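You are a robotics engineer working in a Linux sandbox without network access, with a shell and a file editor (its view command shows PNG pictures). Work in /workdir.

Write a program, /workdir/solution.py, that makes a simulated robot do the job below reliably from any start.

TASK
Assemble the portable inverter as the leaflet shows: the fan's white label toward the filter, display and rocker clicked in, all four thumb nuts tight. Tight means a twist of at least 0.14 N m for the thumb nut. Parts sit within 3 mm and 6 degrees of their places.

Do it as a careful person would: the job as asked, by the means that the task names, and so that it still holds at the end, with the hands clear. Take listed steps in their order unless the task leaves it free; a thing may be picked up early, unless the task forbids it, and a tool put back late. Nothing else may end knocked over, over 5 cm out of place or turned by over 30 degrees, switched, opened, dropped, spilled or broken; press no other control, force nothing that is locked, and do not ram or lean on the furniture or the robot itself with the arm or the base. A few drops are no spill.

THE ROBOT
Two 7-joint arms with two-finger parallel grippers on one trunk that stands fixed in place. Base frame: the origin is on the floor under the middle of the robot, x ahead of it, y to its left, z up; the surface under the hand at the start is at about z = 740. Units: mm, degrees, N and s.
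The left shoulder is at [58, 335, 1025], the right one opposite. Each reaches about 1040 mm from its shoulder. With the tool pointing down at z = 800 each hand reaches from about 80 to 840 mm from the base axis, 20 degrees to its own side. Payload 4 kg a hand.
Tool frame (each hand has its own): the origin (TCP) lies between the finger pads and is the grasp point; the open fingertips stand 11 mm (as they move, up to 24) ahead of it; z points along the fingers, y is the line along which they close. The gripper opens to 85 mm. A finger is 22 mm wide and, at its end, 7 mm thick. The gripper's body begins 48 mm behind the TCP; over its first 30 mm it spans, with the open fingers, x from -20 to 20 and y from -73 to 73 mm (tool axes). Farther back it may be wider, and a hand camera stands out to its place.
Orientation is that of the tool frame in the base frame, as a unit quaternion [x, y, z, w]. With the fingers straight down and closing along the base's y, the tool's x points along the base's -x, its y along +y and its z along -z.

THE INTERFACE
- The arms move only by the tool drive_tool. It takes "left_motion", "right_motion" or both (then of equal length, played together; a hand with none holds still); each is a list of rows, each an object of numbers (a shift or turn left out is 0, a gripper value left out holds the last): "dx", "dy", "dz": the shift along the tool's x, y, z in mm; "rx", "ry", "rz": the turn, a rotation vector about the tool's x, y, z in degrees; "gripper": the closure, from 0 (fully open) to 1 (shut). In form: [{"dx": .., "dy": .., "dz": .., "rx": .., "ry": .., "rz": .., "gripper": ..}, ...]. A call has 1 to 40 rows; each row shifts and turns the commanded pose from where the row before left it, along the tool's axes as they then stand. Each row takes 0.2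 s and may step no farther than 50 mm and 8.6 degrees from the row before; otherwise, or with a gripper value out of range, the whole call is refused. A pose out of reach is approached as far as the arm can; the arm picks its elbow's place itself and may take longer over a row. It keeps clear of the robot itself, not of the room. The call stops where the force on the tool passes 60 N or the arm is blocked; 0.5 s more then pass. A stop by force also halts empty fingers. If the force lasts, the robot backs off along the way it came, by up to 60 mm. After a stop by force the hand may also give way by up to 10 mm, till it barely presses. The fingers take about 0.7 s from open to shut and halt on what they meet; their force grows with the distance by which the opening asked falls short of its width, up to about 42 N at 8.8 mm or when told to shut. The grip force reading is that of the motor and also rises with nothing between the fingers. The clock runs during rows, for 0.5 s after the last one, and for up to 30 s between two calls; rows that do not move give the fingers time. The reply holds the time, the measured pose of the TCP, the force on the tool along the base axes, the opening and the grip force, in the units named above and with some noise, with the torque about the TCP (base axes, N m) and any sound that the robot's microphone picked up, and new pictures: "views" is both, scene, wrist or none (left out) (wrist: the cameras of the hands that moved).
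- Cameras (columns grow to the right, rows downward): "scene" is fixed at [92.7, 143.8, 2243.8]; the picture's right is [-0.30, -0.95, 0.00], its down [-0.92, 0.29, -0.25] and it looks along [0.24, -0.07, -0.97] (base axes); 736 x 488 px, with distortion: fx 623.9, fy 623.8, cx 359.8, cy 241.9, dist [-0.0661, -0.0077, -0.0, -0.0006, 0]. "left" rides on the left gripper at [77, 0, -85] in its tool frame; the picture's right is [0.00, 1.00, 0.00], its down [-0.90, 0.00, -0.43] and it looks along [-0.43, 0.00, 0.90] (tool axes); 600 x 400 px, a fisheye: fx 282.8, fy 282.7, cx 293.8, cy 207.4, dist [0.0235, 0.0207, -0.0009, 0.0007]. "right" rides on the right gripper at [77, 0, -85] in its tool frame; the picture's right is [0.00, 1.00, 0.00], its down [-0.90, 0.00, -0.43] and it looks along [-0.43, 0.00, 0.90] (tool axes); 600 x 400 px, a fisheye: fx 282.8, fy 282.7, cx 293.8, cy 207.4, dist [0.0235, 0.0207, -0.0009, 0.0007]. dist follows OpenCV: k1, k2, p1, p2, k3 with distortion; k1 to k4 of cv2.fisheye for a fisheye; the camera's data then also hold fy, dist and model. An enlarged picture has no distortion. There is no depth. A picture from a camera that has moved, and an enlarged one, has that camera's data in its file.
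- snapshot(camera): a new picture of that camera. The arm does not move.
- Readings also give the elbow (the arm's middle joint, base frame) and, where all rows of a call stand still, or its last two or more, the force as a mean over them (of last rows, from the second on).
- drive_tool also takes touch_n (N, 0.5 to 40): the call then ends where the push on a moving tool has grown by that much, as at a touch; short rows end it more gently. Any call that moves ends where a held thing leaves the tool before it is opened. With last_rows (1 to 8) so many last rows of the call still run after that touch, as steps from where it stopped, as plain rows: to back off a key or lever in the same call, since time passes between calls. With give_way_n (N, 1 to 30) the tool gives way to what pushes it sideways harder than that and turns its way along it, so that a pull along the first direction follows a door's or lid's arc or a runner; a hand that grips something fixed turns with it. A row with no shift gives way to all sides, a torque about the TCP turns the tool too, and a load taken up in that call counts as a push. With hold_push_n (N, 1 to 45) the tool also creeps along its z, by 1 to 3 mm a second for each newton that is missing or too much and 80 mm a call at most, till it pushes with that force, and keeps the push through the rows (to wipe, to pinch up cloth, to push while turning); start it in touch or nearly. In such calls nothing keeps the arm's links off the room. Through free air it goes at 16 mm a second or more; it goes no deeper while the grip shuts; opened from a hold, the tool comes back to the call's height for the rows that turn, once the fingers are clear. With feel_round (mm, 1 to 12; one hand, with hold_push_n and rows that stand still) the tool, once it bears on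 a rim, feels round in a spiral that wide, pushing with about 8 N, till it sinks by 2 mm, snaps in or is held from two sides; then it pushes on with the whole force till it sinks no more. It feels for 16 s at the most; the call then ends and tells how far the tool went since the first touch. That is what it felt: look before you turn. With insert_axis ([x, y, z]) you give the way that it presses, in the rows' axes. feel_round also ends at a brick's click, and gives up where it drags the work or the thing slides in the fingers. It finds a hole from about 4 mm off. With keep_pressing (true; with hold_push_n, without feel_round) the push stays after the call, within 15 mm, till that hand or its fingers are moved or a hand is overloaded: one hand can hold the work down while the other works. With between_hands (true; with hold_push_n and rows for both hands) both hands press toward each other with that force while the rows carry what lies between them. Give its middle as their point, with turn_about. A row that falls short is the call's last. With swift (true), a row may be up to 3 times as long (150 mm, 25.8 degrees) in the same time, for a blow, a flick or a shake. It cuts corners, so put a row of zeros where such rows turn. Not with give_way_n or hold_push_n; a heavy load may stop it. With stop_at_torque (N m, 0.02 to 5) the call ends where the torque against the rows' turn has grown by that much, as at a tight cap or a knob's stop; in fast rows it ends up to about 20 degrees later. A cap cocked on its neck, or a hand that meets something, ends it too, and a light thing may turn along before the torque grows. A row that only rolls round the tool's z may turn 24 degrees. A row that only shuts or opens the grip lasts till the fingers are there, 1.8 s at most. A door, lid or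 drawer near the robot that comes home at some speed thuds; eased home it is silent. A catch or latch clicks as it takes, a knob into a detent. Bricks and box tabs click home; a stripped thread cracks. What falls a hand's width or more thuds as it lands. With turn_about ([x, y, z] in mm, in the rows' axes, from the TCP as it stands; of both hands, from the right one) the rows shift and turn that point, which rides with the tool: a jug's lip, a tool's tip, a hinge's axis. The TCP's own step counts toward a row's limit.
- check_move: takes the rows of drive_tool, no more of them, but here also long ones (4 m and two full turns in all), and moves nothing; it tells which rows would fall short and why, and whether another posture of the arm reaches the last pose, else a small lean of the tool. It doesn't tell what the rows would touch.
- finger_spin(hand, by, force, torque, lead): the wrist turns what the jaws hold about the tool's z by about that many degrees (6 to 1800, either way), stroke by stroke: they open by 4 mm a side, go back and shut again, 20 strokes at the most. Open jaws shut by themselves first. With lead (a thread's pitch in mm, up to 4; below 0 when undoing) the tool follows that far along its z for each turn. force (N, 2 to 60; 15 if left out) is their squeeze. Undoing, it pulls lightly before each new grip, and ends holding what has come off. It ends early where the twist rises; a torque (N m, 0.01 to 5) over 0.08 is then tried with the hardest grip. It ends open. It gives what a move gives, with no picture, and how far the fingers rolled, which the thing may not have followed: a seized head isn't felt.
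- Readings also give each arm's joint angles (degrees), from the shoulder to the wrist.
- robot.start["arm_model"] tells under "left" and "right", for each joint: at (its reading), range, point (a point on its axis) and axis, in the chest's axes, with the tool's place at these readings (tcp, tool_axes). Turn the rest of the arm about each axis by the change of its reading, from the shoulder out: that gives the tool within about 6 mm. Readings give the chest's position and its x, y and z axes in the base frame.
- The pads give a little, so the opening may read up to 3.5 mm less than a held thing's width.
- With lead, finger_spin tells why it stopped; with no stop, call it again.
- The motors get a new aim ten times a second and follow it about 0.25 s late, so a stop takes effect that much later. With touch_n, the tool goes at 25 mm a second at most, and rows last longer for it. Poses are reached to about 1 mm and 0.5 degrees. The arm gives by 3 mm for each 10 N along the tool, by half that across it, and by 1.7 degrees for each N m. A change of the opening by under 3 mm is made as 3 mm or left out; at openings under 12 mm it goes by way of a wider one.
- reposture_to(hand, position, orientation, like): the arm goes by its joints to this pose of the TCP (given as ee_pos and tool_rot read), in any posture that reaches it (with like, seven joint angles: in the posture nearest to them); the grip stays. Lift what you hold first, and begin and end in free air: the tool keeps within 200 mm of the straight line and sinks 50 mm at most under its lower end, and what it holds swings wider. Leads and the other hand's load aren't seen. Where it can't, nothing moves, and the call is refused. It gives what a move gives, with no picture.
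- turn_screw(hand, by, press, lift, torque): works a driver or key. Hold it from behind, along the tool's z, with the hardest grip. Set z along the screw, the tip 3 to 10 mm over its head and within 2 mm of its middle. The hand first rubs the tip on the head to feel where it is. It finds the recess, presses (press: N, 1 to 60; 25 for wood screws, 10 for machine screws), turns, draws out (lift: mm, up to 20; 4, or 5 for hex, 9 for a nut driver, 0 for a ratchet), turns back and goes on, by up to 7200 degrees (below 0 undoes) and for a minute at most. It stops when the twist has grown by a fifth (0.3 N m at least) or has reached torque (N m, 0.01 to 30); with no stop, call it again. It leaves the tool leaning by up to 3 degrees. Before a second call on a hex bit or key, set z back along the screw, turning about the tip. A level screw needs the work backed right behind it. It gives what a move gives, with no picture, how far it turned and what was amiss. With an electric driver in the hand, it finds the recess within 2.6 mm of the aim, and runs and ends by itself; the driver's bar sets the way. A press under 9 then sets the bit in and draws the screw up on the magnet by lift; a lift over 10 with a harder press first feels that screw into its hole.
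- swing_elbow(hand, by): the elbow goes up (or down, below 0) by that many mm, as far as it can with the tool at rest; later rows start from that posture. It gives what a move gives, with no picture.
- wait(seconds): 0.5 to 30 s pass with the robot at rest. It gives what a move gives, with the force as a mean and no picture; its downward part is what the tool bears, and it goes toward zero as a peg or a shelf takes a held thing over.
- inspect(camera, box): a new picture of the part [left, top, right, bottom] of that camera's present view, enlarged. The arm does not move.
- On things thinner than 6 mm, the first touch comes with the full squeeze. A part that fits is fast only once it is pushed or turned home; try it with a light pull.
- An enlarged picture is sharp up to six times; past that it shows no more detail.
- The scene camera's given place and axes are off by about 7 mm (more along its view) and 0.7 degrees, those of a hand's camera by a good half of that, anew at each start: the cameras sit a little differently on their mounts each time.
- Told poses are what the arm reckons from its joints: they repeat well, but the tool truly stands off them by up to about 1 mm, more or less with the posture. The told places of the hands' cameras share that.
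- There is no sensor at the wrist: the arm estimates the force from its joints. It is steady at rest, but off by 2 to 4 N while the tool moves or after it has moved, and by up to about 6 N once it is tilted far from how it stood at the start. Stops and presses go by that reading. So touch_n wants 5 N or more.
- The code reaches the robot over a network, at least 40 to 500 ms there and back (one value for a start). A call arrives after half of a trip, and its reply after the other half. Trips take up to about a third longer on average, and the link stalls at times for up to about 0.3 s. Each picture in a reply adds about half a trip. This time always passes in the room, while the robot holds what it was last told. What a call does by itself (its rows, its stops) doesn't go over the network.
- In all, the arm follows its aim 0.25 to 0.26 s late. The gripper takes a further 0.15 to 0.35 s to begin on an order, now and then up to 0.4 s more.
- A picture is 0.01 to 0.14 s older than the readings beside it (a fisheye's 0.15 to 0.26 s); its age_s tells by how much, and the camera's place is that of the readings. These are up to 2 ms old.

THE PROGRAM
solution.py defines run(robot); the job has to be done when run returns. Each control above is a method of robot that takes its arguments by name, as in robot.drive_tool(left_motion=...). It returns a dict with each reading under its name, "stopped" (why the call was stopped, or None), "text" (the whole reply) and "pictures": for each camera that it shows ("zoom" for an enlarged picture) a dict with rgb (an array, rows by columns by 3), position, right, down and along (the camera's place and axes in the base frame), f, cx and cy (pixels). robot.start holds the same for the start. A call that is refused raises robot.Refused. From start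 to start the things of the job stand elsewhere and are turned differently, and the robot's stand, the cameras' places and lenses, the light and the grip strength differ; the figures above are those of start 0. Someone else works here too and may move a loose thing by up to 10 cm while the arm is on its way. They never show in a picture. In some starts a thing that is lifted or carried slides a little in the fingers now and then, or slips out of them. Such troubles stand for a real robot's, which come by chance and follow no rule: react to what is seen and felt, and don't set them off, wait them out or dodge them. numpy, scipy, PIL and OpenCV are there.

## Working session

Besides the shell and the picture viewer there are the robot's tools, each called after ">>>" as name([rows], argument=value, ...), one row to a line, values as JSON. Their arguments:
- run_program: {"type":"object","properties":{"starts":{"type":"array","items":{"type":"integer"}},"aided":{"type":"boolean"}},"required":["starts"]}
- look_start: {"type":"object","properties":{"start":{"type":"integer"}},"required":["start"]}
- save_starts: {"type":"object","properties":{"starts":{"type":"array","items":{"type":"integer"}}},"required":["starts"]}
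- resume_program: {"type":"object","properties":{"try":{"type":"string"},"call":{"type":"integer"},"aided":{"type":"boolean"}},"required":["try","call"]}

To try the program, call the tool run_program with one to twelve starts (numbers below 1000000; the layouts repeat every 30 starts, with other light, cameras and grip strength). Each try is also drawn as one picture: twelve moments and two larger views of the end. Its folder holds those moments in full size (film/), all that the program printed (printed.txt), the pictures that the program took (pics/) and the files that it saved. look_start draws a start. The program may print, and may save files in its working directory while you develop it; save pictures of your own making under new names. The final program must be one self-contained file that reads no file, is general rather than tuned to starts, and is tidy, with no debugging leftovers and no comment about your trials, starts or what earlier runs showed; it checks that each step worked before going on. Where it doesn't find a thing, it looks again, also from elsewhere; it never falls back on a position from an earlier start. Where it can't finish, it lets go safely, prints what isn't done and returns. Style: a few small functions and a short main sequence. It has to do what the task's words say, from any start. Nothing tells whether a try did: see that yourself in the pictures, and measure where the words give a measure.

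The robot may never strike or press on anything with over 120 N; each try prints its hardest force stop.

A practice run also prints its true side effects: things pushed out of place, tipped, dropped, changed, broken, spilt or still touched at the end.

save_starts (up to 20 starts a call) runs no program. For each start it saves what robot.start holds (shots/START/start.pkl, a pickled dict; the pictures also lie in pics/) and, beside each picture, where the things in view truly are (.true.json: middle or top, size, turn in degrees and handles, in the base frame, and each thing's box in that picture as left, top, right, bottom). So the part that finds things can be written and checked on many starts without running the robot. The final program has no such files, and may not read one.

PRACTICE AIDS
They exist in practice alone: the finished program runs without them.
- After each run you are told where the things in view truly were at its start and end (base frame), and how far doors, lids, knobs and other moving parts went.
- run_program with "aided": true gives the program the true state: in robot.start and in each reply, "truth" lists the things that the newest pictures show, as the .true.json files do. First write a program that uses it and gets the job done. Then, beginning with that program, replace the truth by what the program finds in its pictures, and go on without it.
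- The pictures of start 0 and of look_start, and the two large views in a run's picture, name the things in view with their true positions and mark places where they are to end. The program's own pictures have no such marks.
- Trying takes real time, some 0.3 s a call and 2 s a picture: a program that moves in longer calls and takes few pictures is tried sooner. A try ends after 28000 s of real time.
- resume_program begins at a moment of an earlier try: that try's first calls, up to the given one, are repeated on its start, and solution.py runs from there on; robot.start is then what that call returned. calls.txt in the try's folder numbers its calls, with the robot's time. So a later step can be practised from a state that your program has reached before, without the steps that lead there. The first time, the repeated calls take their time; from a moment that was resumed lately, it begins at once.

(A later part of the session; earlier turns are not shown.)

```bash
cd /workdir && cat src/a_geometry.py src/b_models.py
```

```text
"""Assembles the portable inverter. Units: mm, degrees, N; poses are 4x4 matrices."""
import copy
import functools
import itertools
import math
from dataclasses import dataclass

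import cv2
import numpy as np
from scipy import ndimage, optimize
from scipy.spatial.transform import Rotation

TABLE_Z = 740.0
SIDES = (1, -1)


class Trouble(Exception):
    """A step did not work out."""


# ---------------------------------------------------------------- geometry

def shift(x=0.0, y=0.0, z=0.0):
    pose = np.eye(4)
    pose[:3, 3] = x, y, z
    return pose


def turn(x=0.0, y=0.0, z=0.0):
    """The pose of a rotation vector."""
    pose = np.eye(4)
    pose[:3, :3] = cv2.Rodrigues(np.radians([x, y, z]))[0]
    return pose


def inverse(pose):
    return np.linalg.inv(pose)


def apply(pose, points):
    return np.asarray(points, float) @ pose[:3, :3].T + pose[:3, 3]


def unit(vectors):
    return vectors / (np.linalg.norm(vectors, axis=-1, keepdims=True) + 1e-12)


def span(half, middle=0.0):
    return middle - half, middle + half


def rotation_of(pose):
    return Rotation.from_matrix(pose[:3, :3]).as_rotvec(degrees=True)


def heading(vector):
    return math.degrees(math.atan2(vector[1], vector[0]))


def arccos(value):
    return math.degrees(math.acos(min(1.0, max(-1.0, value))))


def apart(a, b):
    """Distance and angle between two poses."""
    return np.linalg.norm(a[:3, 3] - b[:3, 3]), arccos((np.sum(a[:3, :3] * b[:3, :3]) - 1) / 2)


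class Shape:
    """A thing in its own frame: coloured boxes, the lines that a camera sees, and where to grip it."""

    def __init__(self, spacing=3.0, colour=""):
        self.spacing, self.colour = spacing, colour
        self.boxes, self.colours = np.zeros((0, 2, 3)), []
        self.marks = np.zeros((0, 7))  # point, direction, radius of a round outline
        self.pinches = []
        self.symmetries = [np.eye(4)]
        self.rests = [np.eye(4)]  # the ways it can lie on the table

    def line(self, start, end, radius=0.0):
        start, end = np.array(start, float), np.array(end, float)
        count = max(1, round(2.2 * np.sqrt(np.linalg.norm(end - start) / self.spacing)))
        marks = [[*(start + (end - start) * (i + 0.8) / (count + 0.6)), *unit(end - start), radius]
                 for i in range(count)]
        self.marks = np.vstack([self.marks, marks])

    def outline(self, corners):
        for start, end in zip(corners, corners[1:] + corners[:1]):
            self.line(start, end)

    def frame(self, xs, ys, zs):
        """The edges of a box, or of a rectangle or line where ranges are single numbers."""
        corners = list(itertools.product(*map(np.atleast_1d, (xs, ys, zs))))
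        for start, end in itertools.combinations(corners, 2):
            if np.count_nonzero(np.subtract(start, end)) == 1:
                self.line(start, end)

    def ring(self, centre, radius, axis=2):
        u, v = np.delete(np.eye(3), axis, 0)
        angles = np.linspace(0, 2 * np.pi, round(10 * np.sqrt(radius / self.spacing)), endpoint=False)
        marks = [[*(centre + radius * (c * u + s * v)), *(c * v - s * u), 0]
                 for c, s in zip(np.cos(angles), np.sin(angles))]
        self.marks = np.vstack([self.marks, marks])

    def solid(self, xs, ys, zs, colour=None):
        self.boxes = np.vstack([self.boxes, [np.sort([xs, ys, zs]).T]])
        self.colours = self.colours + [self.colour if colour is None else colour]
        self.corners = np.array([corner for box in self.boxes for corner in itertools.product(*box.T)])
        self.middle = (self.corners.min(0) + self.corners.max(0)) / 2
        self.radius = np.linalg.norm(self.corners - self.middle, axis=1).max()

    def box(self, xs, ys, zs, colour=None):
        self.solid(xs, ys, zs, colour)
        self.frame(xs, ys, zs)

    def rod(self, start, end, radius, colour=None):
        self.line(start, end, radius)
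        self.line(start, end, -radius)
        pad = 0.8 * radius * np.equal(start, end)
        self.solid(*zip(np.minimum(start, end) - pad, np.maximum(start, end) + pad), colour)

    def joined(self, other, pose):
        """A copy that also has the other shape's boxes, at a pose square to its axes."""
        whole = copy.copy(self)
        for box, colour in zip(other.boxes, other.colours):
            whole.solid(*apply(pose, box).T, colour)
        return whole

    def lying(self, rest, x=0.0, y=0.0, yaw=0.0):
        """Its pose on the table, with its middle over a point."""
        pose = rest @ shift(*-self.middle)
        return shift(x, y, TABLE_Z - apply(pose, self.corners)[:, 2].min()) @ turn(z=yaw) @ pose


def entries(starts, ends, boxes, margin=0.0):
    """At what share of its length each ray enters each box grown by the margin; inf if never."""
    starts = np.reshape(starts, (-1, 1, 3))
    rays = np.reshape(ends, (-1, 1, 3)) - starts + 1e-9
    low, high = (boxes[:, 0] - margin - starts) / rays, (boxes[:, 1] + margin - starts) / rays
    enter, leave = np.minimum(low, high).max(2), np.maximum(low, high).min(2)
    return np.where((enter < leave) & (leave > 0), enter, np.inf)


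def hidden(points, eye, pose, shape, margin):
    """Which points have the shape between them and the eye."""
    off_ray = np.linalg.norm(np.cross(unit(points - eye), apply(pose, shape.middle) - eye), axis=1)
    near, back = off_ray < shape.radius + 1, inverse(pose)
    near[near] = (entries(apply(back, points[near]), apply(back, eye), shape.boxes, margin) < 1).any(1)
    return near


def gap(pose, shape, others, enough=40.0):
    """The least clearance, up to enough, between a shape and other (pose, shape) pairs."""
    least, back = enough, inverse(pose)
    for other_pose, other in others:
        relative = back @ other_pose
        if math.dist(apply(relative, other.middle), shape.middle) - shape.radius - other.radius > least:
            continue
        turned = relative[:3, :3].T
        axes = np.vstack([np.eye(3), turned, np.cross(np.eye(3)[:, None], turned).reshape(9, 3)])
        axes = unit(axes[np.abs(axes).max(1) > 1e-3]).T
        between = np.abs((shape.boxes.mean(1) @ axes)[:, None] - apply(relative, other.boxes.mean(1)) @ axes)
        widths = (np.ptp(shape.boxes, 1) @ np.abs(axes))[:, None] + np.ptp(other.boxes, 1) @ np.abs(turned @ axes)
        least = min(least, (between - widths / 2).max(2).min())
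    return least


# ---------------------------------------------------------------- the parts and the hand

STUD_X, STUD_Y = 119.38, 49.66
FLOOR_Z = 5.7  # top of the chassis' base plate
HALF_TURN = [np.eye(4), turn(z=180)]


@dataclass
class Pinch:
    """Pads close along an axis on a point, and their tips pass that point by the depth."""
    point: tuple
    axis: int
    width: float
    depth: float
    cost: float = 0.0


def stud_shape():
    shape = Shape(0.3)
    shape.rod((0, 0, 85), (0, 0, 90), 2.47)
    shape.ring((0, 0, 92), 1.4)
    return shape


def chassis_shape():
    shape = Shape(3)
    shape.box(span(131), span(55.76), (2.44, FLOOR_Z), "pale")
    shape.solid(span(128), span(53), (0, 2.44))
    for a, b in itertools.product(SIDES, SIDES):
        post = a * 112.34, a * 126.44
        shape.box(post, (b * 45.16, b * 53.17), (FLOOR_Z, 80))
        shape.solid(post, (b * 46, b * 52.46), (80, 82))
        shape.frame(post, (b * 46, b * 52.46), 82)
        for outer, inner, top in ((114.33, 117.85, 116.45), (124.43, 120.93, 122.32)):
            shape.solid((a * outer, a * inner), (b * 40.62, b * 45.16), (FLOOR_Z, 82))
            shape.frame((a * outer, a * top), (b * 40.62, b * 45.16), 82)
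            shape.frame(a * outer, b * 40.62, (FLOOR_Z, 76))
        shape.rod((a * STUD_X, b * STUD_Y, 82), (a * STUD_X, b * STUD_Y, 91), 2.47)
        shape.ring((a * STUD_X, b * STUD_Y, 92), 1.4)
        shape.pinches.append(Pinch((a * STUD_X, b * 49, 74), 0, 14.1, 10))
        peg = a * 60.19 - 8.03, b * 36.62
        shape.rod((*peg, FLOOR_Z), (*peg, 10.6), 2.47)
        shape.ring((*peg, 12.63), 1.21)
    shape.frame((83.51, 117.15), span(32.85), (FLOOR_Z, 19.7))
    shape.frame((85.82, 106.84), span(30.61), FLOOR_Z)
    shape.frame((85.05, 107.49), span(31.3), 19.7)
    for xs in ((83.51, 85.4), (107.2, 109.6), (115.3, 117.15)):
        shape.solid(xs, span(32.85), (FLOOR_Z, 19.7), "dark")
    for b in SIDES:
        shape.solid((83.51, 117.15), (b * 31, b * 32.85), (FLOOR_Z, 19.7), "dark")
    return shape


def rail_shape():
    shape = Shape(1.5, "pale")
    shape.box(span(88.2), span(8.1), (0, 7.78))
    shape.solid(span(88.2), (2.56, 8.1), (0, 13))
    shape.solid(span(88.2), (4.49, 8.1), (0, 17.75))
    shape.frame(span(88.2), (4.49, 8.1), 17.75)
    shape.frame(span(84.6), 2.56, 7.78)
    for a in SIDES:
        shape.frame(span(2.83, a * 60.17), span(2.83, -2.53), 7.78)
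        shape.solid((a * 84.6, a * 88.2), span(8.1), (0, 13))
        shape.solid((a * 86.41, a * 88.2), span(8.1), (0, 17.75))
        shape.frame((a * 86.41, a * 88.2), (-8.1, 2.56), 17.75)
        shape.frame(a * 88.2, span(8.1), (7.78, 17.75))
    shape.pinches = [Pinch((x, 0, 6), 1, 16.2, 4, abs(x) / 8) for x in (0, 25, -25, 50, -50)]
    shape.rests += [turn(x=-90), turn(x=135)]
    return shape


def fan_shape():
    shape = Shape(2.5, "dark")
    corner = [(30, 20.1), (28.1, 27.6), (27.6, 28.1), (20.1, 30)]
    for x in (10, 6.46, -6.46, -10):
        shape.outline([apply(shift(z=30) @ turn(x=angle), (x, y, z)) for angle in (0, 90, 180, 270) for y, z in corner])
    for a, (y, z) in itertools.product(SIDES, corner[::3] + corner[1:2]):
        shape.solid((a * 6.46, a * 10), span(y), span(z, 30))
    shape.solid(span(9), span(27), span(27, 30))
    shape.solid((9, 10.4), span(7), span(7, 30), "label")
    shape.solid((-9, -10.1), span(7), span(7, 30), "black")
    shape.ring((10.5, 0, 30), 10.6, 0)
    for a, b in itertools.product(SIDES, SIDES):
        shape.ring((-10, 25 * a, 30 + 25 * b), 1.74, 0)
    shape.pinches = [Pinch((0, 0, 52), 0, 20, 8), Pinch((-1, 0, 42), 1, 60, 8, 2)]
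    shape.rests += [turn(y=90), turn(y=-90)]
    return shape


def filter_shape():
    shape = Shape(2, "dull")
    shape.box(span(1.9), span(30), (0, 60))
    for a in SIDES:
        shape.frame(a * 1.9, span(26), span(26, 30))
        for bar in (-9.9, -8.1, 8.1, 9.9):
            shape.frame(a * 1.9, bar, (5, 55))
            shape.frame(a * 1.9, span(25), 30 + bar)
    shape.pinches = [Pinch((0, 0, 56), 0, 3.8, 3), Pinch((0, 0, 25), 1, 60, 1, 2)]
    shape.symmetries = HALF_TURN
    shape.rests = [turn(y=90)]
    return shape


def board_shape():
    shape = Shape(2)
    shape.box(span(84), span(41), (2.53, 4.13), "green")
    shape.solid(span(78), span(30), (0, 2.53))
    shape.box((0.58, 44.48), (-4.07, 10.05), (12, 47.8), "yellow")
    shape.solid((6, 39), (-11, 17), (4, 38))
    shape.box((-10.93, 55.04), (-41.04, -19.26), (28.1, 48), "pale")
    shape.solid((-10.93, 55.04), (-24, -19.26), (4, 28.1))
    shape.box((-78.74, -54.29), (-14.35, -4.68), (5, 25.2), "red")
    shape.solid((-80, -60), (-3, 31), (4, 39))
    for x, y, top, radius in ((-4, 31.06, 39.1, 6.8), (65.7, 17.5, 30, 5.9), (67.2, 0, 30, 5.9)):
        shape.ring((x, y, top), radius)
        shape.rod((x, y, 5), (x, y, top), radius + 1)
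    shape.pinches = [Pinch((14, -15.5, 44), 1, 51.1, 4.5)]
    return shape


def plate_shape():
    shape = Shape(1.5, "dark")
    shape.box(span(1.25), span(44.6), (0, 75.8))
    shape.pinches = [Pinch((0, 0, 69), 0, 2.5, 7)] + [Pinch((0, y, 37.9), 2, 75.8, 4, 1 + abs(y) / 20) for y in (0, 22, -22)]
    shape.pinches += [Pinch((0, b * 38, 34), 0, 2.5, 6, 1) for b in SIDES] + [Pinch((0, 0, 6), 0, 2.5, 6, 1)]
    return shape


def outlet_shape():
    shape = plate_shape()
    shape.box((-4.9, -1.25), span(22.9), (14, 58.4), "label")
    shape.box((1.25, 10.6), span(18.44), (19.2, 55.3))
    for y, z in ((0, 44.7), (9.55, 32.6), (-9.55, 32.6)):
        shape.ring((-4.9, y, z), 2.6, 0)
    shape.rests = [turn(y=90), turn(y=-90)]
    return shape


def louvre_shape():
    shape = plate_shape()
    for b, colour in ((1, "dark"), (-1, "red")):
        shape.rod((1.25, b * 22.08, 62.3), (19.3, b * 22.08, 62.3), 7.08, colour)
        shape.ring((19.36, b * 22.08, 62.3), 5.6, 0)
    shape.spacing = 12
    for a, slit in itertools.product(SIDES, range(8)):
        shape.frame(a * 1.25, span(28), span(1.24, 8.39 + 5.42 * slit))
    shape.pinches += [Pinch((12.5, 0, 62.3), 1, 58.3, 7)]
    shape.pinches += [Pinch((12.5, b * 22.08, 62.3), axis, 14.1, 7, 3) for b in SIDES for axis in (1, 2)]
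    shape.rests = [turn(y=-90), turn(y=74)]
    shape.rests += [turn(y=lean) @ turn(x=roll) for lean in (-40, 0, 40) for roll in (0, 90, 180, 270)]
    return shape


def cover_shape():
    shape = Shape(1.5, "blue")
    for xs, ys in (((-131.3, -100.58), span(14)), ((-59.93, 70.41), span(14)), ((90, 131.3), span(14)),
                   (span(131.3), (13.31, 55.9)), (span(131.3), (-13.31, -55.9))):
        shape.solid(xs, ys, (75.44, 77.44))
    shape.frame(span(131.3), span(55.9), 77.44)
    shape.frame((-100.58, -59.93), span(13.31), 77.44)
    shape.frame((70.41, 90), span(13.31), 77.44)
    for b in SIDES:
        shape.box(span(131.3), (b * 53.93, b * 55.9), (0, 77.4))
        shape.box((b * 36.9, b * 47.5), span(6.8), (77.44, 98), "dark")
        for a in SIDES:
            shape.frame(span(3.13, a * 119.33), span(3.13, b * 49.63), 77.44)
    shape.box(span(47.7), span(7.8), (98, 108), "dark")
    shape.pinches = [Pinch((0, 0, 103), 1, 15.6, 11)]
    return shape


def module_shape(bezel, body, face, top, colour):
    """The display or the rocker: a body under a bezel, with a coloured face."""
    shape = Shape(0.7, "dull")
    shape.box(span(bezel), span(15.9), (11.1, 18.8))
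    shape.box(span(body), span(13), (2.3, 11.1), "dark")
    shape.solid(span(body - 1), span(12), (0, 2.3))
    shape.solid(span(face[0]), span(face[1]), (18, top), colour)
    shape.frame(span(face[0]), span(face[1]), top)
    shape.pinches = [Pinch((0, 0, 15), 1, 31.8, 3), Pinch((0, 0, 15), 0, 2 * bezel, 3)]
    shape.symmetries = HALF_TURN
    shape.rests += [turn(x=180), turn(x=78), turn(y=78)]
    return shape


def nut_shape():
    shape = Shape(0.4, "pale")
    for x, y in ((10.3, 4), (7.8, 7.8), (4, 10.3)):
        shape.solid(span(x), span(y), (3, 12.9))
    shape.solid(span(5), span(5), (0, 3))
    shape.solid(span(1.3), span(1.3), (0, 13), "shade")
    shape.ring((0, 0, 13), 10.25)
    shape.ring((0, 0, 13), 2.82)
    shape.line((0, 0, 4), (0, 0, 11), 11.06)
    shape.line((0, 0, 4), (0, 0, 11), -11.06)
    shape.pinches = [Pinch((0, 0, 8), 1, 22, 5)]
    shape.symmetries = [turn(z=yaw) for yaw in range(0, 360, 30)]
    shape.rests += [turn(x=90)]
    return shape


def stand_shape():
    shape = Shape(4)
    shape.box(span(80.1), span(55.9), (0, 7), "grey")
    for a, b in itertools.product(SIDES, SIDES):
        shape.box(span(7, a * 55.1), (b * 46, b * 53.1), (7, 37))
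        for c in SIDES:
            shape.solid((a * 55.1 + c * 1.6, a * 55.1 + c * 5), (b * 40.56, b * 46), (7, 37))
    shape.box(span(5.38), span(33.8), (7, 20.9))
    return shape


def tip_z(opening):
    """How far the fingertips stand ahead of the TCP."""
    return math.sqrt(57.5 ** 2 - (opening / 2 - 5.6) ** 2) - 33.2


@functools.cache
def finger_shape(opening):
    shape, inner, tip = Shape(0.5), opening / 2, tip_z(opening)
    for b in SIDES:
        shape.solid(span(11), (b * inner, b * (inner + 7.2)), (tip - 37.5, tip))
        shape.solid(span(7.5), (b * inner, b * (inner + 14)), (tip - 38, tip - 6))
        shape.solid(span(20), (b * inner, b * (inner + 33)), (tip - 58, tip - 37))
    shape.solid(span(20), span(max(50, inner + 31)), (-95, tip - 58))
    shape.solid(span(20), span(69), (-100, -52))
    return shape


@functools.cache
def hand_shape(opening):
    """Fingers, body, cameras and wrist, the latter with some room around them."""
    shape = copy.copy(finger_shape(opening))
    shape.solid(span(41), span(41), (-150, -58))
    shape.solid((-57, 70), span(20), (-120, -74))
    shape.solid((60, 106), span(21), (-116, -70))
    shape.solid((-48, 87), span(52), (-200, -130))
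    shape.solid(span(50), span(50), (-360, -150))
    return shape


def pad_shape():
    """The lines that a hand's camera sees on its own open fingers."""
    shape = Shape(1.5)
    for b in SIDES:
        shape.solid(span(11), (b * 42.75, b * 49.4), (-26.45, 5))
        shape.frame(-11, b * 42.75, (-18, 5))
        for y in (42.75, 44.35, 49.4):
            shape.frame(11, b * y, (-26.45, 5))
    shape.spacing = 0.3
    for b in SIDES:
        shape.frame(11, (b * 44.35, b * 49.4), -26.45)
        shape.frame(10, (b * 43.25, b * 48.9), 9.1)
    return shape
```

```bash
cd /workdir && cat src/c_edges.py src/d_find.py
```

```text
# ---------------------------------------------------------------- fitting shapes to pictures

FLAT, FREE = (0, 1, 5), (0, 1, 2, 3, 4, 5)  # freedoms: shifts along and turns about x, y, z


def camera_pose(picture):
    pose = np.eye(4)
    pose[:3] = np.stack([picture[key] for key in ("right", "down", "along", "position")], 1)
    return pose


def sample(image, pixels, outside=0):
    flat = np.asarray(pixels, np.float32).reshape(-1, 2)
    padded = np.pad(flat, ((0, 1024 - len(flat) % 1024), (0, 0))).reshape(-1, 1024, 2)
    values = cv2.remap(image, padded, None, cv2.INTER_LINEAR, borderValue=outside)
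    return values.reshape(-1, *image.shape[2:])[:len(flat)].reshape(pixels.shape[:-1] + image.shape[2:])


class View:
    """An enlarged picture, with its camera's pose and the tints that the table has in it."""

    def __init__(self, picture, pose, table_tint=None):
        self.focal, self.centre = picture["f"], np.array([picture["cx"], picture["cy"]])
        self.pose, self.table_tint = pose, table_tint
        self.image = cv2.GaussianBlur(np.asarray(picture["rgb"], np.float32), (0, 0), 0.7)
        slopes = np.linalg.norm(self.image[::4, 2:] - self.image[::4, :-2], axis=2) / 2
        self.grain = max(1.5, 2.2 * float(np.percentile(slopes, 40)))
        self.open = np.pad(np.ones_like(self.image[4:-4, 4:-4, 0]), 4)

    def block(self, pose, shape):
        """Marks what the shape hides as out of sight."""
        for corners in apply(pose, shape.corners).reshape(-1, 8, 3):
            if ((corners - self.eye) @ self.pose[:3, 2]).min() > 1:
                cv2.fillConvexPoly(self.open, cv2.convexHull(self.project(corners).astype(np.int32)), 0)

    @property
    def eye(self):
        return self.pose[:3, 3]

    def tints(self):
        """Brightness, red against blue, and green against both, as logarithms."""
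        mix = np.float32([[1 / 3, 1 / 3, 1 / 3], [1, 0, -1], [-0.5, 1, -0.5]])
        return np.log(cv2.GaussianBlur(self.image, (0, 0), 0.8) + 6) @ mix.T

    def distances(self):
        """For eight directions, quarter pixels to the nearest edge that runs that way."""
        dx, dy = cv2.Sobel(self.image, -1, 1, 0), cv2.Sobel(self.image, -1, 0, 1)
        edges = cv2.Canny(dx.astype(np.int16), dy.astype(np.int16), 7 * self.grain, 12 * self.grain, L2gradient=True) > 0
        doubled = np.angle(np.sum((dy[edges] - 1j * dx[edges]) ** 2, axis=1))
        maps = np.ones((8, *edges.shape), np.uint8)
        for sector, blank in enumerate(maps):
            blank[edges] = np.cos(doubled - sector * np.pi / 4) < 0.77
            blank[:] = np.minimum(4 * cv2.distanceTransform(blank, cv2.DIST_L2, 3), 255)
        return maps

    def project(self, points):
        local = (points - self.eye) @ self.pose[:3, :3]
        return self.centre + self.focal * local[..., :2] / np.maximum(local[..., 2:], 1)

    def sees(self, points, others=()):
        seen = sample(self.open, self.project(points)) > 0.99
        for pose, shape in others:
            seen[seen] = ~hidden(points[seen], self.eye, pose, shape, 0.5)
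        return seen


def marks_from(view, shape, pose):
    """Places and directions of the shape's marks, round outlines as this view has them."""
    points, ways = apply(pose, shape.marks[:, :3]), shape.marks[:, 3:6] @ pose[:3, :3].T
    return points + shape.marks[:, 6:] * unit(np.cross(ways, points - view.eye)), ways


def visible_marks(view, shape, pose, others=()):
    points, ways = marks_from(view, shape, pose)
    seen = view.sees(points, others) & (np.abs((unit(points - view.eye) * ways).sum(1)) < 0.97)
    seen[seen] = ~hidden(points[seen], view.eye, pose, shape, -0.05)
    return seen


def scan_across(view, points, ways, reach):
    """Slope of the picture across each mark, and pixels across it per mm that it moves."""
    pixels = view.project(points)
    along = unit(view.project(points + 0.1 * ways) - pixels)
    across = along[:, ::-1] * [-1, 1]
    grid = pixels[:, None] + np.arange(-reach - 1, reach + 2)[:, None] * across[:, None]
    limit = np.array(view.image.shape[1::-1]) - 1
    colours = sum(sample(view.image, np.clip(grid + k * along[:, None], 0, limit)) for k in (-3, -1, 1, 3)) / 4
    slopes = np.linalg.norm(colours[:, 2:] - colours[:, :-2], axis=2) / (2 * view.grain)
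    gains = np.stack([((view.project(points + 0.1 * axis) - pixels) * across).sum(1) / 0.1 for axis in np.eye(3)], 1)
    return slopes, gains


def scan(views, shape, pose, reach, others):
    """Slopes across all marks in sight, and how the six freedoms move the marks."""
    slopes, gains = [], []
    for view in views:
        points, ways = marks_from(view, shape, pose)
        seen = visible_marks(view, shape, pose, others)
        slope, gain = scan_across(view, points[seen], ways[seen], reach)
        levers = points[seen] - apply(pose, shape.middle)
        slopes.append(slope)
        gains.append(np.hstack([gain, np.radians(np.cross(levers, gain))]))
    return np.vstack(slopes), np.vstack(gains)


def nearest_edges(slopes, spread):
    """For each mark, the offset in pixels of the likeliest edge and how clear that edge is."""
    left, middle, right = slopes[:, :-2], slopes[:, 1:-1], slopes[:, 2:]
    clear = np.where((middle >= left) & (middle > right), middle ** 2 / (1 + middle ** 2), 0)
    offsets = np.arange(middle.shape[1]) - middle.shape[1] // 2 + np.clip(
        (right - left) / (2 * np.maximum(2 * middle - left - right, 1e-6)), -0.5, 0.5)
    best = (clear * middle ** 0.25 * np.exp(-0.5 * (offsets / spread) ** 2)).argmax(1)
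    rows = np.arange(len(best))
    return offsets[rows, best], clear[rows, best]


def moved(shape, pose, step):
    middle = apply(pose, shape.middle)
    return shift(*(middle + step[:3])) @ turn(*step[3:]) @ shift(*-middle) @ pose


@dataclass
class Fit:
    pose: np.ndarray
    support: float  # share of the marks in sight that lie on an edge of the picture


def refine(views, shape, pose, freedoms=FLAT, others=(), spreads=(4, 3, 2, 1.5, 1, 1)):
    """Draws the shape onto the nearest edges."""
    for spread in spreads:
        slopes, gains = scan(views, shape, pose, int(2 * spread) + 2, others)
        if len(slopes) < 12:
            return Fit(pose, 0.0)
        offsets, clear = nearest_edges(slopes, spread)
        gains, step = gains[:, freedoms], np.zeros(len(freedoms))
        for _ in range(4):
            weights = clear ** 2 / (1 + ((offsets - gains @ step) / (0.7 * spread)) ** 2) ** 2
            weighted = gains.T * weights
            step = np.linalg.solve(weighted @ gains + 0.3 * np.eye(len(step)), weighted @ offsets)
        pose = moved(shape, pose, step @ np.eye(6)[list(freedoms)])
    return Fit(pose, float(np.sum(clear * np.exp(-0.5 * ((offsets - gains @ step) / 1.2) ** 2)) / (len(clear) + 5)))


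def edge_distances(view, points, ways):
    """For marks at many poses, the pixels to the nearest edge that runs their way."""
    pixels = view.project(points)
    along = view.project(points + ways) - pixels
    sector = np.rint(np.arctan2(along[..., 1], along[..., 0]) * (8 / np.pi)).astype(int) % 8
    column, row = np.clip(pixels + 0.5, 0, np.array(view.open.shape[::-1]) - 1).astype(int).transpose(2, 0, 1)
    return view.distances[sector, row, column] / np.float32(4)


def snap(views, shape, pose, spans, others=()):
    """The pose within the spans of the six freedoms that puts most marks on edges."""
    random, middle, sights = np.random.default_rng(0), apply(pose, shape.middle), []
    for view in views:
        chosen = random.permutation(np.flatnonzero(visible_marks(view, shape, pose, others)))[:180 // len(views)]
        points, ways = marks_from(view, shape, pose)
        sights.append((view, points[chosen] - middle, ways[chosen]))
    reach = max(view.focal / math.dist(view.eye, middle) for view in views) * (
        max(spans[:3]) + math.radians(max(spans[3:])) * shape.radius / 2)
    steps = random.uniform(-1, 1, (2500, 6)) * spans
    steps[0] = 0
    for blur in np.geomspace(max(reach / 7, 2), 1.2, 7):
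        turns = Rotation.from_rotvec(-steps[:, 3:], degrees=True).as_matrix()
        distances = np.hstack([edge_distances(view, points @ turns + middle + steps[:, None, :3], ways @ turns)
                               for view, points, ways in sights])
        best = steps[np.argsort(-np.sum(1 / (1 + distances / blur), axis=1), kind="stable")[:30]]
        nudged = np.repeat(best, 20, 0) + random.normal(size=(600, 6)) * spans * 0.7 * blur / reach
        slides = np.hstack([pose[:3, :3].T, np.zeros((3, 3))]) * spans  # long edges leave these ways loose
        slid = best[random.integers(5, size=150)] + random.uniform(-1, 1, (150, 1)) * np.tile(slides, (50, 1))
        steps = np.clip(np.vstack([best, nudged, slid]), -np.array(spans), spans)
    return moved(shape, pose, steps[0])


def fit(views, shape, pose, spans, others=()):
    """Finds the shape near a pose; a span of 0 fixes that freedom."""
    freedoms = tuple(np.flatnonzero(spans))
    near = refine(views, shape, pose, freedoms, others)
    far = refine(views, shape, snap(views, shape, pose, spans, others), freedoms, others)
    return far if far.support > near.support + 0.015 else near


def flat(mm, degrees):
    return mm, mm, 0, 0, 0, degrees


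def free(mm, degrees):
    return mm, mm, mm, degrees, degrees, degrees


def mount_error(pad_views, tool, views, shape, guess):
    """How a hand's camera is off its told place, judged by the pads and by a thing on the table."""
    pads = pad_shape()
    seen_pads = Fit(tool, 0.0)
    for mm in (13, 6, 3):
        seen_pads = fit(pad_views, pads, seen_pads.pose, (mm, mm, 13, 0, 0, 1.5))
    seen_pads = refine(pad_views, pads, seen_pads.pose, FREE)
    seen = [refine([view], shape, fit([view], shape, guess, (20, 20, 10, 0, 0, 3)).pose, FREE) for view in views]

    def pose_of(values):
        return shift(*values[:3]) @ turn(*values[3:6])

    def miss(view, error, marks, true_pose, seen_pose):
        told_pose = view.pose @ inverse(view.pose @ error) @ true_pose
        return (view.project(apply(told_pose, marks)) - view.project(apply(seen_pose, marks))).ravel() / view.focal

    def misses(values):
        error, pose = pose_of(values), guess @ shift(*values[6:8]) @ turn(z=values[8])
        return np.hstack([miss(pad_views[0], error, pads.marks[:, :3], tool, seen_pads.pose) / 2,
                          *(miss(view, error, shape.marks[::8, :3], pose, found.pose) for view, found in zip(views, seen))])

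    result = optimize.least_squares(misses, np.zeros(9))
    mount_error.info=[round(f.support,2) for f in [seen_pads,*seen]],np.round(result.fun.std()*1000,2)  #DEV
    if min(found.support for found in [seen_pads, *seen]) < 0.25 or result.fun.std() > 0.002:
        raise Trouble("the camera's place is not clear")
    return pose_of(result.x)


# ---------------------------------------------------------------- finding things

ANY = (-9, 9)
NEUTRAL = ((-0.5, -0.12), (-0.12, 0.01))
COLOURS = {  # ranges of the three tints, less those of the table
    "table": ((-0.75, 0.45), (-0.09, 0.13), (-0.045, 0.045)),
    "pale": ((-0.55, 9), (-0.5, -0.1), (-0.12, 0.0)),
    "grey": ((-0.55, 0.3), (-0.5, -0.22), (-0.12, 0.0)),
    "dull": ((-9, 0.15), *NEUTRAL),
    "dark": ((-9, -0.35), (-0.55, -0.05), (-0.14, 0.04)),
    "shade": ((-9, -0.15), ANY, ANY),
    "black": ((-9, -0.7), ANY, ANY),
    "label": ((-0.6, 9), ANY, ANY),
    "blue": (ANY, (-9, -0.6), ANY),
    "mint": ((-0.4, 9), (-0.36, -0.12), (0.0, 0.16)),
    "green": (ANY, (-0.9, 0.0), (0.04, 9)),
    "yellow": (ANY, (0.25, 9), (0.08, 9)),
    "red": (ANY, (0.0, 9), (-9, -0.16)),
}
CELL = 3.0
GRID = np.stack(np.meshgrid(np.arange(200, 1000, CELL), np.arange(-720, 780, CELL), indexing="ij"), -1)


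def looks(view, colour, pixels):
    """From 0 to 1, how well these pixels match a colour."""
    tints = sample(view.tints, pixels) - view.table_tint
    low, high = np.float32(COLOURS[colour]).T
    inside = np.clip(0.5 + np.minimum(tints - low, high - tints) / np.float32([0.25, 0.06, 0.03]), 0, 1)
    return inside[..., 0] * inside[..., 1] * inside[..., 2]


def table_tint(views):
    """The tints of the bare table, the commonest warm colour in the views."""
    tints = np.vstack([view.tints[::5, ::5].reshape(-1, 3) for view in views])
    tints = tints[(tints[:, 0] > 4) & (np.abs(tints[:, 1] - 0.25) < 0.45) & (np.abs(tints[:, 2]) < 0.15)]
    warm = tints[:, 1] > np.percentile(tints[:, 1], 85) - 0.07
    return np.median(tints[warm], axis=0)


def first_hits(shape, pose, starts, ends):
    """For rays that meet the shape: which rays, where, and on what colour."""
    shares = entries(apply(inverse(pose), starts), apply(inverse(pose), ends), shape.boxes)
    hit = np.isfinite(shares.min(1))
    points = (starts + (ends - starts) * np.where(hit, shares.min(1), 0)[:, None])[hit]
    return hit, points, np.array(shape.colours)[shares.argmin(1)[hit]]


def likeness(views, shape, pose, others=()):
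    """From 0 to 1, how well the views show the shape's colours at this pose."""
    steps = np.linspace(-shape.radius, shape.radius, 36)
    fan_out = np.stack(np.meshgrid(steps, steps), -1).reshape(-1, 2)
    matches = {}
    for view in views:
        ends = apply(pose, shape.middle) + fan_out @ view.pose[:3, :2].T
        _, points, colours = first_hits(shape, pose, view.eye, ends)
        seen = view.sees(points, others)
        for colour in set(colours[seen]) - {""}:
            matches.setdefault(colour, []).extend(looks(view, colour, view.project(points[seen & (colours == colour)])))
    weights = [min(len(values), 15) * len(values) ** 0.25 for values in matches.values()]
    return np.average([np.mean(values) for values in matches.values()], weights=weights) if matches else 0.0


def top_pattern(shape, rest):
    """Weighted (point, colour) samples of a lying shape and the table round it, as seen from above."""
    steps, pitch = np.linspace(-shape.radius - 9, shape.radius + 9, 90, retstep=True)
    plane = np.stack(np.meshgrid(steps, steps, TABLE_Z), -1).reshape(-1, 3)
    hit, points, colours = first_hits(shape, shape.lying(rest), plane + (0, 0, 300), plane)
    outside = ndimage.distance_transform_edt(~hit.reshape(90, 90)).ravel() * pitch
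    groups = {colour: points[colours == colour] for colour in sorted(set(colours) - {""})}
    shares = {colour: len(group) ** 0.3 for colour, group in groups.items()}
    groups["table"], shares["table"] = plane[(outside > 4) & (outside < 9)], 0.7 * sum(shares.values())
    pattern = []
    for colour, group in groups.items():
        chosen = np.random.default_rng(0).permutation(group)[:30]
        pattern += [(point, colour, shares[colour] / sum(shares.values()) / len(chosen)) for point in chosen]
    return pattern


class Survey:
    """Views of the table, laid out as maps of how much each cell looks like a colour at a height."""

    def __init__(self, views):
        self.views = views
        self.bare = self.layer("table", TABLE_Z)[0]

    def layer(self, colour, z):
        """The best and the mean match over the views that show each cell."""
        points = np.dstack([GRID, np.full(GRID.shape[:2], z)])
        best, total, count = np.zeros((3, *GRID.shape[:2]), np.float32)
        for view in self.views:
            pixels = view.project(points)
            seen = sample(view.open, pixels)
            match = seen * looks(view, colour, pixels)
            best, total, count = np.maximum(best, match), total + match, count + seen
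        return best, total / np.maximum(count, 1)

    def guesses(self, shape, rest, taken, barred, count=4):
        """The likeliest poses for the shape lying that way, outside the cells that are taken or barred."""
        border = int(shape.radius * 1.5 / CELL) + 6

        @functools.cache
        def layer(colour, z):
            match = self.bare if colour == "table" else sum(self.layer(colour, z)) / 2 * (1 - 0.7 * self.bare)
            return np.pad(np.where(taken, np.float32(0.6 * (colour == "table")), match * ~barred), border)

        pattern, (rows, columns) = top_pattern(shape, rest), self.bare.shape
        scores, yaws = np.zeros((2, rows, columns), np.float32)
        for yaw in np.linspace(0, 360, 4 * int(4 + shape.radius / 9), endpoint=False):
            score, turned = np.zeros_like(scores), turn(z=yaw)
            for point, colour, weight in pattern:
                i, j = np.rint(apply(turned, point)[:2] / CELL).astype(int) + border
                score += np.float32(weight) * layer(colour, 8 * round(point[2] / 8))[i:i + rows, j:j + columns]
            yaws[score > scores] = yaw
            scores = np.maximum(scores, score)
        for _ in range(count):
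            peak = np.unravel_index(scores.argmax(), scores.shape)
            if scores[peak] > 0.5:
                yield shape.lying(rest, *GRID[peak], yaws[peak])
            scores[np.linalg.norm(GRID - GRID[peak], axis=2) < 20] = 0


def on_open_table(views, shape, pose, others):
    """From 0 to 1, how much of what is seen just round the shape is bare table."""
    outline = cv2.convexHull(np.float32(apply(pose, shape.corners)[:, :2]))[:, 0]
    points = np.linspace(outline, np.roll(outline, 1, 0), 6, endpoint=False).reshape(-1, 2)
    points = np.insert(points + 8 * unit(points - points.mean(0)), 2, TABLE_Z, axis=1)
    matches = [looks(view, "table", view.project(points[view.sees(points, [*others, (pose, shape)])])) for view in views]
    return np.mean(np.hstack([*matches, np.ones(8)]))


def best_views(views, shape, pose, count=3):
    """The views that show most of the shape, the nearer ones first."""
    corners = apply(pose, shape.corners)
    merits = [view.sees(corners).mean() ** 2 / math.dist(view.eye, corners.mean(0)) for view in views]
    return [views[i] for i in np.argsort(merits)[::-1][:count] if merits[i] > 0] or views[:1]


def recognise(views, shape, pose, spans, others=()):
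    """Fits the shape near a pose, either way round; the support also counts the colours on and round it."""
    views, fits = best_views(views, shape, pose), []
    for yaw in (0, 180) if len(shape.symmetries) == 1 else (0,):
        found = fit(views, shape, moved(shape, pose, np.array([0, 0, 0, 0, 0, yaw])), spans, others)
        setting = min(1.0, 0.25 + on_open_table(views, shape, found.pose, others))
        fits.append(Fit(found.pose, found.support * likeness(views, shape, found.pose, others) * setting))
    return max(fits, key=lambda found: found.support)


def footprint(pairs, grown=0):
    """The cells under these (pose, shape) pairs."""
    cells = np.zeros(GRID.shape[:2], np.uint8)
    for pose, shape in pairs:
        corners = (apply(pose, shape.corners)[:, :2] - GRID[0, 0]) / CELL
        cv2.fillConvexPoly(cells, cv2.convexHull(np.rint(corners[:, ::-1]).astype(np.int32)), 1)
    return ndimage.maximum_filter(cells, 2 * round(grown / CELL) + 1) > 0
```

```bash
cd /workdir && cat src/e_arm.py src/f_bench.py
```

```text
# ---------------------------------------------------------------- the arms

UPPER_ARM, FOREARM, WRIST_TO_TCP = 421.0, 314.5, 309.5
DOWN = turn(y=180)
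WIDE_BOX = [124, 0, 464, 340]
PAD_BOXES = [[115, 225, 255, 365], [335, 225, 475, 365]]


def rows_between(start, end, step):
    distance, angle = apart(start, end)
    count = max(1, math.ceil(distance / step), math.ceil(angle / min(6, step)))
    spin = rotation_of(inverse(start) @ end) / count
    shifts = [(end - start)[:3, 3] @ (start @ turn(*spin * i))[:3, :3] / count for i in range(count)]
    return [dict(zip(("dx", "dy", "dz", "rx", "ry", "rz"), map(float, (*part, *spin)))) for part in shifts]


class Arm:
    def __init__(self, robot, side, sign):
        self.robot, self.side = robot, side
        self.sign, self.signs = sign, np.array([-sign, 1, sign, 1, sign, 1, sign])
        self.shoulder = np.array([60.0, 330 * sign, 1025])
        self.load = self.grip = self.hold = None  # the thing in the hand, and its pose there
        self.read(robot.start)
        self.aim = self.parking = self.pose
        self.lens = robot.start["pictures"][side]
        self.mount = inverse(self.pose) @ camera_pose(self.lens)
        self.mount_error, self.table_tint = np.eye(4), None

    def read(self, reply):
        self.pose = shift(*reply[f"{self.side}_ee_pos"])
        self.pose[:3, :3] = Rotation.from_quat(reply[f"{self.side}_tool_rot"]).as_matrix()
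        self.opening = min(85.0, max(0.0, reply[f"{self.side}_opening"]))
        self.joints = np.array(reply[f"{self.side}_joint angles"])
        if self.load:
            self.load.pose = self.pose @ self.hold

    def call(self, control, **arguments):
        try:
            reply = getattr(self.robot, control)(**arguments)
        except self.robot.Refused as refusal:
            raise Trouble(f"the robot refused: {refusal}") from refusal
        self.read(reply)
        if reply["stopped"] or control in ("reposture_to", "finger_spin"):
            self.aim = self.pose
        return reply

    def posture(self, pose):
        """Joint angles for a pose with the elbow straight over the arm's line, or None."""
        reach = apply(pose, (0, 0, -WRIST_TO_TCP)) - self.shoulder
        length = math.hypot(*reach)
        if not 300 < length < 729 or reach[0] < 130:
            return None
        swing = heading(reach)
        lift = arccos(reach[2] / length) - arccos((UPPER_ARM ** 2 + length ** 2 - FOREARM ** 2) / (2 * UPPER_ARM * length))
        elbow = arccos((length ** 2 - UPPER_ARM ** 2 - FOREARM ** 2) / (2 * UPPER_ARM * FOREARM))
        hand = turn(y=-lift - elbow) @ turn(z=-swing) @ pose
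        for way in SIDES:
            twist, bend = heading(way * hand[:, 2]), way * arccos(hand[2, 2])
            roll = -heading(way * hand[2])
            if abs(twist) < 135 and abs(bend) < 112 and abs(roll) < 168:
                return self.signs * (swing, lift, 0, elbow, twist, bend, roll)
        return None

    def pose_at(self, joints):
        pose = shift(*self.shoulder)
        lengths = 0, 0, UPPER_ARM, FOREARM, 0, 0, WRIST_TO_TCP
        for axis, angle, length in zip("zyzyzyz", self.signs * joints, lengths):
            pose = pose @ turn(**{axis: angle}) @ shift(z=length)
        return pose @ turn(z=180)

    def strain(self, pose):
        """A cost that grows near the joints' limits."""
        joints = self.posture(pose)
        if joints is None:
            return math.inf
        _, _, _, elbow, twist, bend, roll = np.abs(joints)
        return sum(max(0, excess) for excess in (35 - elbow, (twist - 70) / 3, 25 - bend, bend - 100, (roll - 140) / 2)) / 6

    def bodies(self, pose=None):
        """The hand and its load as (pose, shape) pairs."""
        pose = self.pose if pose is None else pose
        return [(pose, hand_shape(round(self.opening)))] + ([(pose @ self.hold, self.load.shape)] if self.load else [])

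    def drive(self, rows, **options):
        return self.call("drive_tool", **{f"{self.side}_motion": rows}, **options)

    def feel_to(self, pose, step=3.0, touch=8.0):
        """Goes straight to a pose; tells why it stopped short, if it did."""
        rows = rows_between(self.aim, pose, step)
        for first in range(0, len(rows), 40):
            stopped = self.drive(rows[first:first + 40], **({"touch_n": touch} if touch else {}))["stopped"]
            if stopped:
                return stopped
        self.aim = pose if apart(self.pose, pose)[0] < 4 else self.pose
        return None if self.aim is pose else "it fell short"

    def move_to(self, pose, step=25.0):
        stopped = self.feel_to(pose, step, touch=None)
        if stopped:
            raise Trouble(f"the {self.side} arm was stopped: {stopped}")

    def swing_to(self, pose):
        orientation = Rotation.from_matrix(pose[:3, :3]).as_quat()
        stopped = self.call("reposture_to", hand=self.side, position=pose[:3, 3].tolist(),
                            orientation=orientation.tolist(), like=self.posture(pose).tolist())["stopped"]
        if stopped:
            raise Trouble(f"the {self.side} arm was stopped: {stopped}")
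        self.aim = pose

    def open_to(self, opening):
        if abs(min(opening, 85) - self.opening) > 1.5:
            self.drive([{"gripper": float(np.clip(1 - opening / 85, 0, 1))}])

    def inspect(self, box, with_fingers=False):
        self.call("wait", seconds=0.5)
        picture = self.robot.inspect(camera=self.side, box=box)["pictures"]["zoom"]
        view = View(picture, camera_pose(picture) @ self.mount_error, self.table_tint)
        if not with_fingers:
            view.block(self.pose, finger_shape(round(self.opening)))
        return view

    def view(self, point, radius):
        """An enlarged picture of what lies round a point."""
        local = apply(inverse(self.pose @ self.mount @ self.mount_error), point)
        angle = math.atan2(math.hypot(*local[:2]), local[2])
        centre = (self.lens["cx"], self.lens["cy"]) + self.lens["f"] * angle * unit(local[:2])
        half = int(np.clip(self.lens["f"] * math.atan(radius / math.hypot(*local)), 45, 170))
        column, row = np.clip(centre, half, np.subtract((600, 400), half)).astype(int).tolist()
        return self.inspect([column - half, row - half, column + half, row + half])

    def camera_at(self, place, yaw, slant):
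        """The pose that puts the camera at a place, looking that far off straight down."""
        pitch = arccos(self.mount[2, 2]) - slant
        return shift(*place) @ turn(z=yaw) @ DOWN @ turn(y=pitch) @ shift(*-self.mount[:3, 3])


# ---------------------------------------------------------------- the bench

CRUISE_Z = TABLE_Z + 140  # hands and loads travel above this
SEEN = 0.3  # least support of a thing that is there
SURVEY_PLACES = {"right": [(400, -330), (520, -240), (400, -60)], "left": [(400, 430), (520, 260), (400, 110)]}
STAND_SLOTS = {"filter": [shift(z=7)], "outlet": [shift(55.1 * a, 0, 7) for a in SIDES]}
STAND_SLOTS["louvre"] = STAND_SLOTS["outlet"]


@dataclass(eq=False)
class Thing:
    name: str
    shape: Shape
    pose: np.ndarray = None

    @property
    def centre(self):
        return apply(self.pose, self.shape.middle)


class Bench:
    """The arms, and what is known of the things on the table and of the room round it."""

    def __init__(self, robot):
        self.arms = [Arm(robot, "right", -1), Arm(robot, "left", 1)]
        shapes = [("chassis", chassis_shape()), ("cover", cover_shape()), ("board", board_shape()),
                  ("stand", stand_shape()), ("outlet", outlet_shape()), ("filter", filter_shape()),
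                  *[("rail", rail_shape())] * 2, ("fan", fan_shape()),
                  ("display", module_shape(22.85, 20, (18.07, 11.06), 19.2, "mint")), ("louvre", louvre_shape()),
                  ("rocker", module_shape(12.45, 9.45, (8, 12), 21.7, "red")), *[("nut", nut_shape())] * 4]
        self.things = [Thing(name, shape) for name, shape in shapes]
        self.chassis = self.things[0]
        self.table, self.room = Shape(), []
        self.table.solid((0, 1300), span(900), (0, TABLE_Z))
        self.bare = self.wall_y = None

    def named(self, name):
        return [thing for thing in self.things if thing.name == name]

    def other(self, arm):
        return self.arms[arm is self.arms[0]]

    def pairs(self, *without):
        return [(thing.pose, thing.shape) for thing in self.things if thing.pose is not None and thing not in without]

    def build_in(self, thing, place):
        """Makes a part one with the chassis; the cover's lines take over from those it hides."""
        self.things.remove(thing)
        self.chassis.shape = self.chassis.shape.joined(thing.shape, place)
        if thing.name == "cover":
            self.chassis.shape.marks = thing.shape.marks + [*place[:3, 3], 0, 0, 0, 0]

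    # ---- moving about

    def raised(self, arm, pose, inward=0.0):
        """The pose lifted to cruising height, and drawn toward the arm's home as far as asked or needed."""
        lowest = min(apply(body, shape.corners)[:, 2].min() for body, shape in arm.bodies(pose))
        pose = shift(z=max(0.0, CRUISE_Z - lowest)) @ pose
        homeward = np.subtract((430, 230 * arm.sign), pose[:2, 3])
        poses = (shift(*homeward * share) @ pose for share in np.arange(inward, 1.01, 0.03))
        return next((drawn for drawn in poses if arm.posture(drawn) is not None), pose)

    def rise(self, arm, inward=0.0):
        pose = self.raised(arm, arm.aim, inward)
        if apart(pose, arm.aim)[0] > 3:
            arm.move_to(pose)

    def swing_gap(self, arm, start, end):
        """The least clearance on the way between two poses."""
        first, last = arm.posture(start), arm.posture(end)
        if last is None:
            return -math.inf
        obstacles = self.pairs(arm.load) + self.room + self.other(arm).bodies()
        return min(gap(*body, obstacles, 20) for joints in np.linspace(arm.joints if first is None else first, last, 16)
                   for body in arm.bodies(arm.pose_at(joints)))

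    def travel(self, arm, pose):
        """Takes the hand to cruising height over a pose, by the most direct way that is clear."""
        ways = []
        for inwards in sorted(itertools.product((0, 0.25, 0.6, 1), repeat=2), key=sum):
            start, end = self.raised(arm, arm.aim, inwards[0]), self.raised(arm, pose, inwards[1])
            ways.append((self.swing_gap(arm, start, end), inwards[0], end))
            if ways[-1][0] > 15:
                break
        clearance, inward, end = max(ways, key=lambda way: way[0])
        if clearance < 0:
            raise Trouble(f"the {arm.side} arm has no clear way")
        self.rise(arm)
        self.rise(arm, inward)
        if max(apart(end, arm.aim)) > 1:
            arm.swing_to(end)
        if apart(end, self.raised(arm, pose))[0] > 3:
            arm.move_to(self.raised(arm, pose))

    def park(self, arm):
        if apart(arm.aim, arm.parking)[0] > 3:
            self.travel(arm, arm.parking)
            arm.open_to(85)

    def choose_parking(self, arm):
        """A place at the arm's own side, from where its camera watches the chassis."""
        x, y, z = self.chassis.centre
        place = max(x - 230, 330), max(y + 390 * arm.sign, self.wall_y + 140), z + 330
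        sight = self.chassis.centre - place
        arm.parking = arm.camera_at(place, heading(sight), arccos(-unit(sight)[2]))

    def overlook(self, arm, point, yaws=range(0, 360, 20)):
        """Takes the hand to where its camera looks down on a point."""
        def effort(pose):
            joints = arm.posture(pose)
            if joints is None or gap(pose, hand_shape(85), self.room) < 10:
                return math.inf
            return np.abs(joints - arm.joints).max() + 2 * arccos(-pose[2, 2])

        poses = [arm.camera_at(point + (turn(z=yaw) @ turn(y=-slant))[:3, 2] * 300, yaw, slant)
                 for yaw in yaws for slant in (25, 40)]
        self.travel(arm, min(poses, key=effort))

    # ---- looking

    def sweep_poses(self, arm, offset):
        askew = math.copysign(26, arm.joints[6] * arm.sign)  # the wrist can't point the camera at the shoulder
        places = np.add(SURVEY_PLACES[arm.side], (offset[0], offset[1] * arm.sign))
        return [arm.camera_at((*place, 1190), heading(place - arm.shoulder[:2]) + askew, 20) for place in places]

    def sweep(self, arm, offset):
        """Wide views of the arm's half of the table."""
        views = []
        for pose in self.sweep_poses(arm, offset):
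            self.travel(arm, pose)
            views.append(arm.inspect(WIDE_BOX))
        arm.table_tint = table_tint(views)
        for view in views:
            view.table_tint = arm.table_tint
        return views

    def calibrate(self, arm, views):
        """Finds the camera's true place on the hand, and corrects the views for it."""
        if self.chassis.pose is None:
            self.search(self.chassis, Survey(views), 0.15)
        if self.chassis.pose is None:
            raise Trouble("the chassis is not in sight")
        close, before = [], arm.mount_error
        for turned in (0, 70):
            yaw = heading(-arm.pose[:, 0])
            self.overlook(arm, self.chassis.centre, [yaw + a * (turned + more) for a in SIDES for more in (0, 20, 40, 60)])
            close.append(arm.view(self.chassis.centre, 160))
        pads = [arm.inspect(box, with_fingers=True) for box in PAD_BOXES]
        guess, self.chassis.pose = self.chassis.pose, None
        error = mount_error(pads, arm.pose, close, self.chassis.shape, guess)
        arm.mount_error, self.chassis.pose = before @ error, guess
        for view in views:
            view.pose = view.pose @ error

    def spans(self, thing, pose, mm):
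        """How far to look for a thing; one that lies level stays level."""
        degrees = min(15, 40 * mm / thing.shape.radius)
        lowest = apply(pose, thing.shape.corners)[:, 2].min()
        level = pose[2, 2] > 0.9999 and abs(lowest - TABLE_Z) < 0.1
        return flat(mm, degrees) if level else free(mm, 2 * degrees)

    def check(self, thing, views, pose, mm):
        return recognise(views, thing.shape, pose, self.spans(thing, pose, mm), self.pairs(thing))

    def search(self, thing, survey, least=SEEN):
        """Looks for a thing in the stand, then lying in each of its ways on the table."""
        taken = footprint(self.pairs(thing))
        barred = (GRID[..., 0] > ndimage.grey_closing(self.far_edge(survey), 70)) & (thing.shape.radius < 90)
        stand, best = self.named("stand")[0], Fit(None, least)
        slots = [stand.pose @ slot for slot in STAND_SLOTS.get(thing.name, []) if stand.pose is not None]
        for guesses in [slots, *(survey.guesses(thing.shape, rest, taken, barred) for rest in thing.shape.rests)]:
            fits = [self.check(thing, survey.views, guess, 2 if guesses is slots else 8) for guess in guesses]
            best = max([best, *fits], key=lambda found: found.support)
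            if best.support > 0.5:
                break
        thing.pose = best.pose

    def far_edge(self, survey):
        """For each y of the grid, the x where the open table ends."""
        table = ndimage.binary_opening(survey.bare > 0.5, iterations=3) | footprint(self.pairs(), 12)
        return np.where(table, GRID[..., 0], 0).max(0) * (table.sum(0) > 30)

    def map_room(self, survey):
        """Takes all beyond the open table for something tall, and its right edge for a wall."""
        edge, ys, beyond = self.far_edge(survey), GRID[0, :, 1], Shape()
        self.bare, self.wall_y = survey.bare > 0.5, ys[np.flatnonzero(edge)[0]]
        beyond.solid((0, 1300), (-900, self.wall_y + 5), (0, 2000))
        for i in range(0, len(ys), 10):
            beyond.solid((edge[i:i + 10].min(), 1300), (ys[i], ys[i] + 10 * CELL), (0, TABLE_Z + 270))
        self.room = [(np.eye(4), beyond)]

    def survey(self):
        """Finds all things anew; for those that are missing it looks again from elsewhere."""
        views = []
        for arm in self.arms:
            arm.parking = self.sweep_poses(arm, (0, 0))[0]
            self.park(arm)
        for offset in ((0, 0), (20, -40), (-60, -25)):
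            for arm in self.arms:
                swept = self.sweep(arm, offset)
                if not arm.mount_error[:3, 3].any():
                    self.calibrate(arm, swept)
                self.park(arm)
                views += swept
            survey = Survey(views)
            for thing in self.things:
                if thing.pose is not None:
                    found = self.check(thing, views, thing.pose, 12)
                    thing.pose = found.pose if found.support > 0.45 else None
            for thing in self.things:
                if thing.pose is None:
                    self.search(thing, survey)
            self.map_room(survey)
            if all(thing.pose is not None for thing in self.things):
                break
        if self.chassis.pose is None:
            raise Trouble("the chassis is not in sight")
        for arm in self.arms:
            self.choose_parking(arm)

    def refit(self, thing, views, spans, hands=()):
        """Measures a thing that should be about where it was."""
        others = self.pairs(thing) + [arm.bodies()[0] for arm in hands]
        found = fit(views, thing.shape, thing.pose, spans, others)
        if found.support * likeness(views, thing.shape, found.pose, others) < SEEN:
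            raise Trouble(f"the {thing.name} is not where it should be")
        thing.pose = found.pose
```

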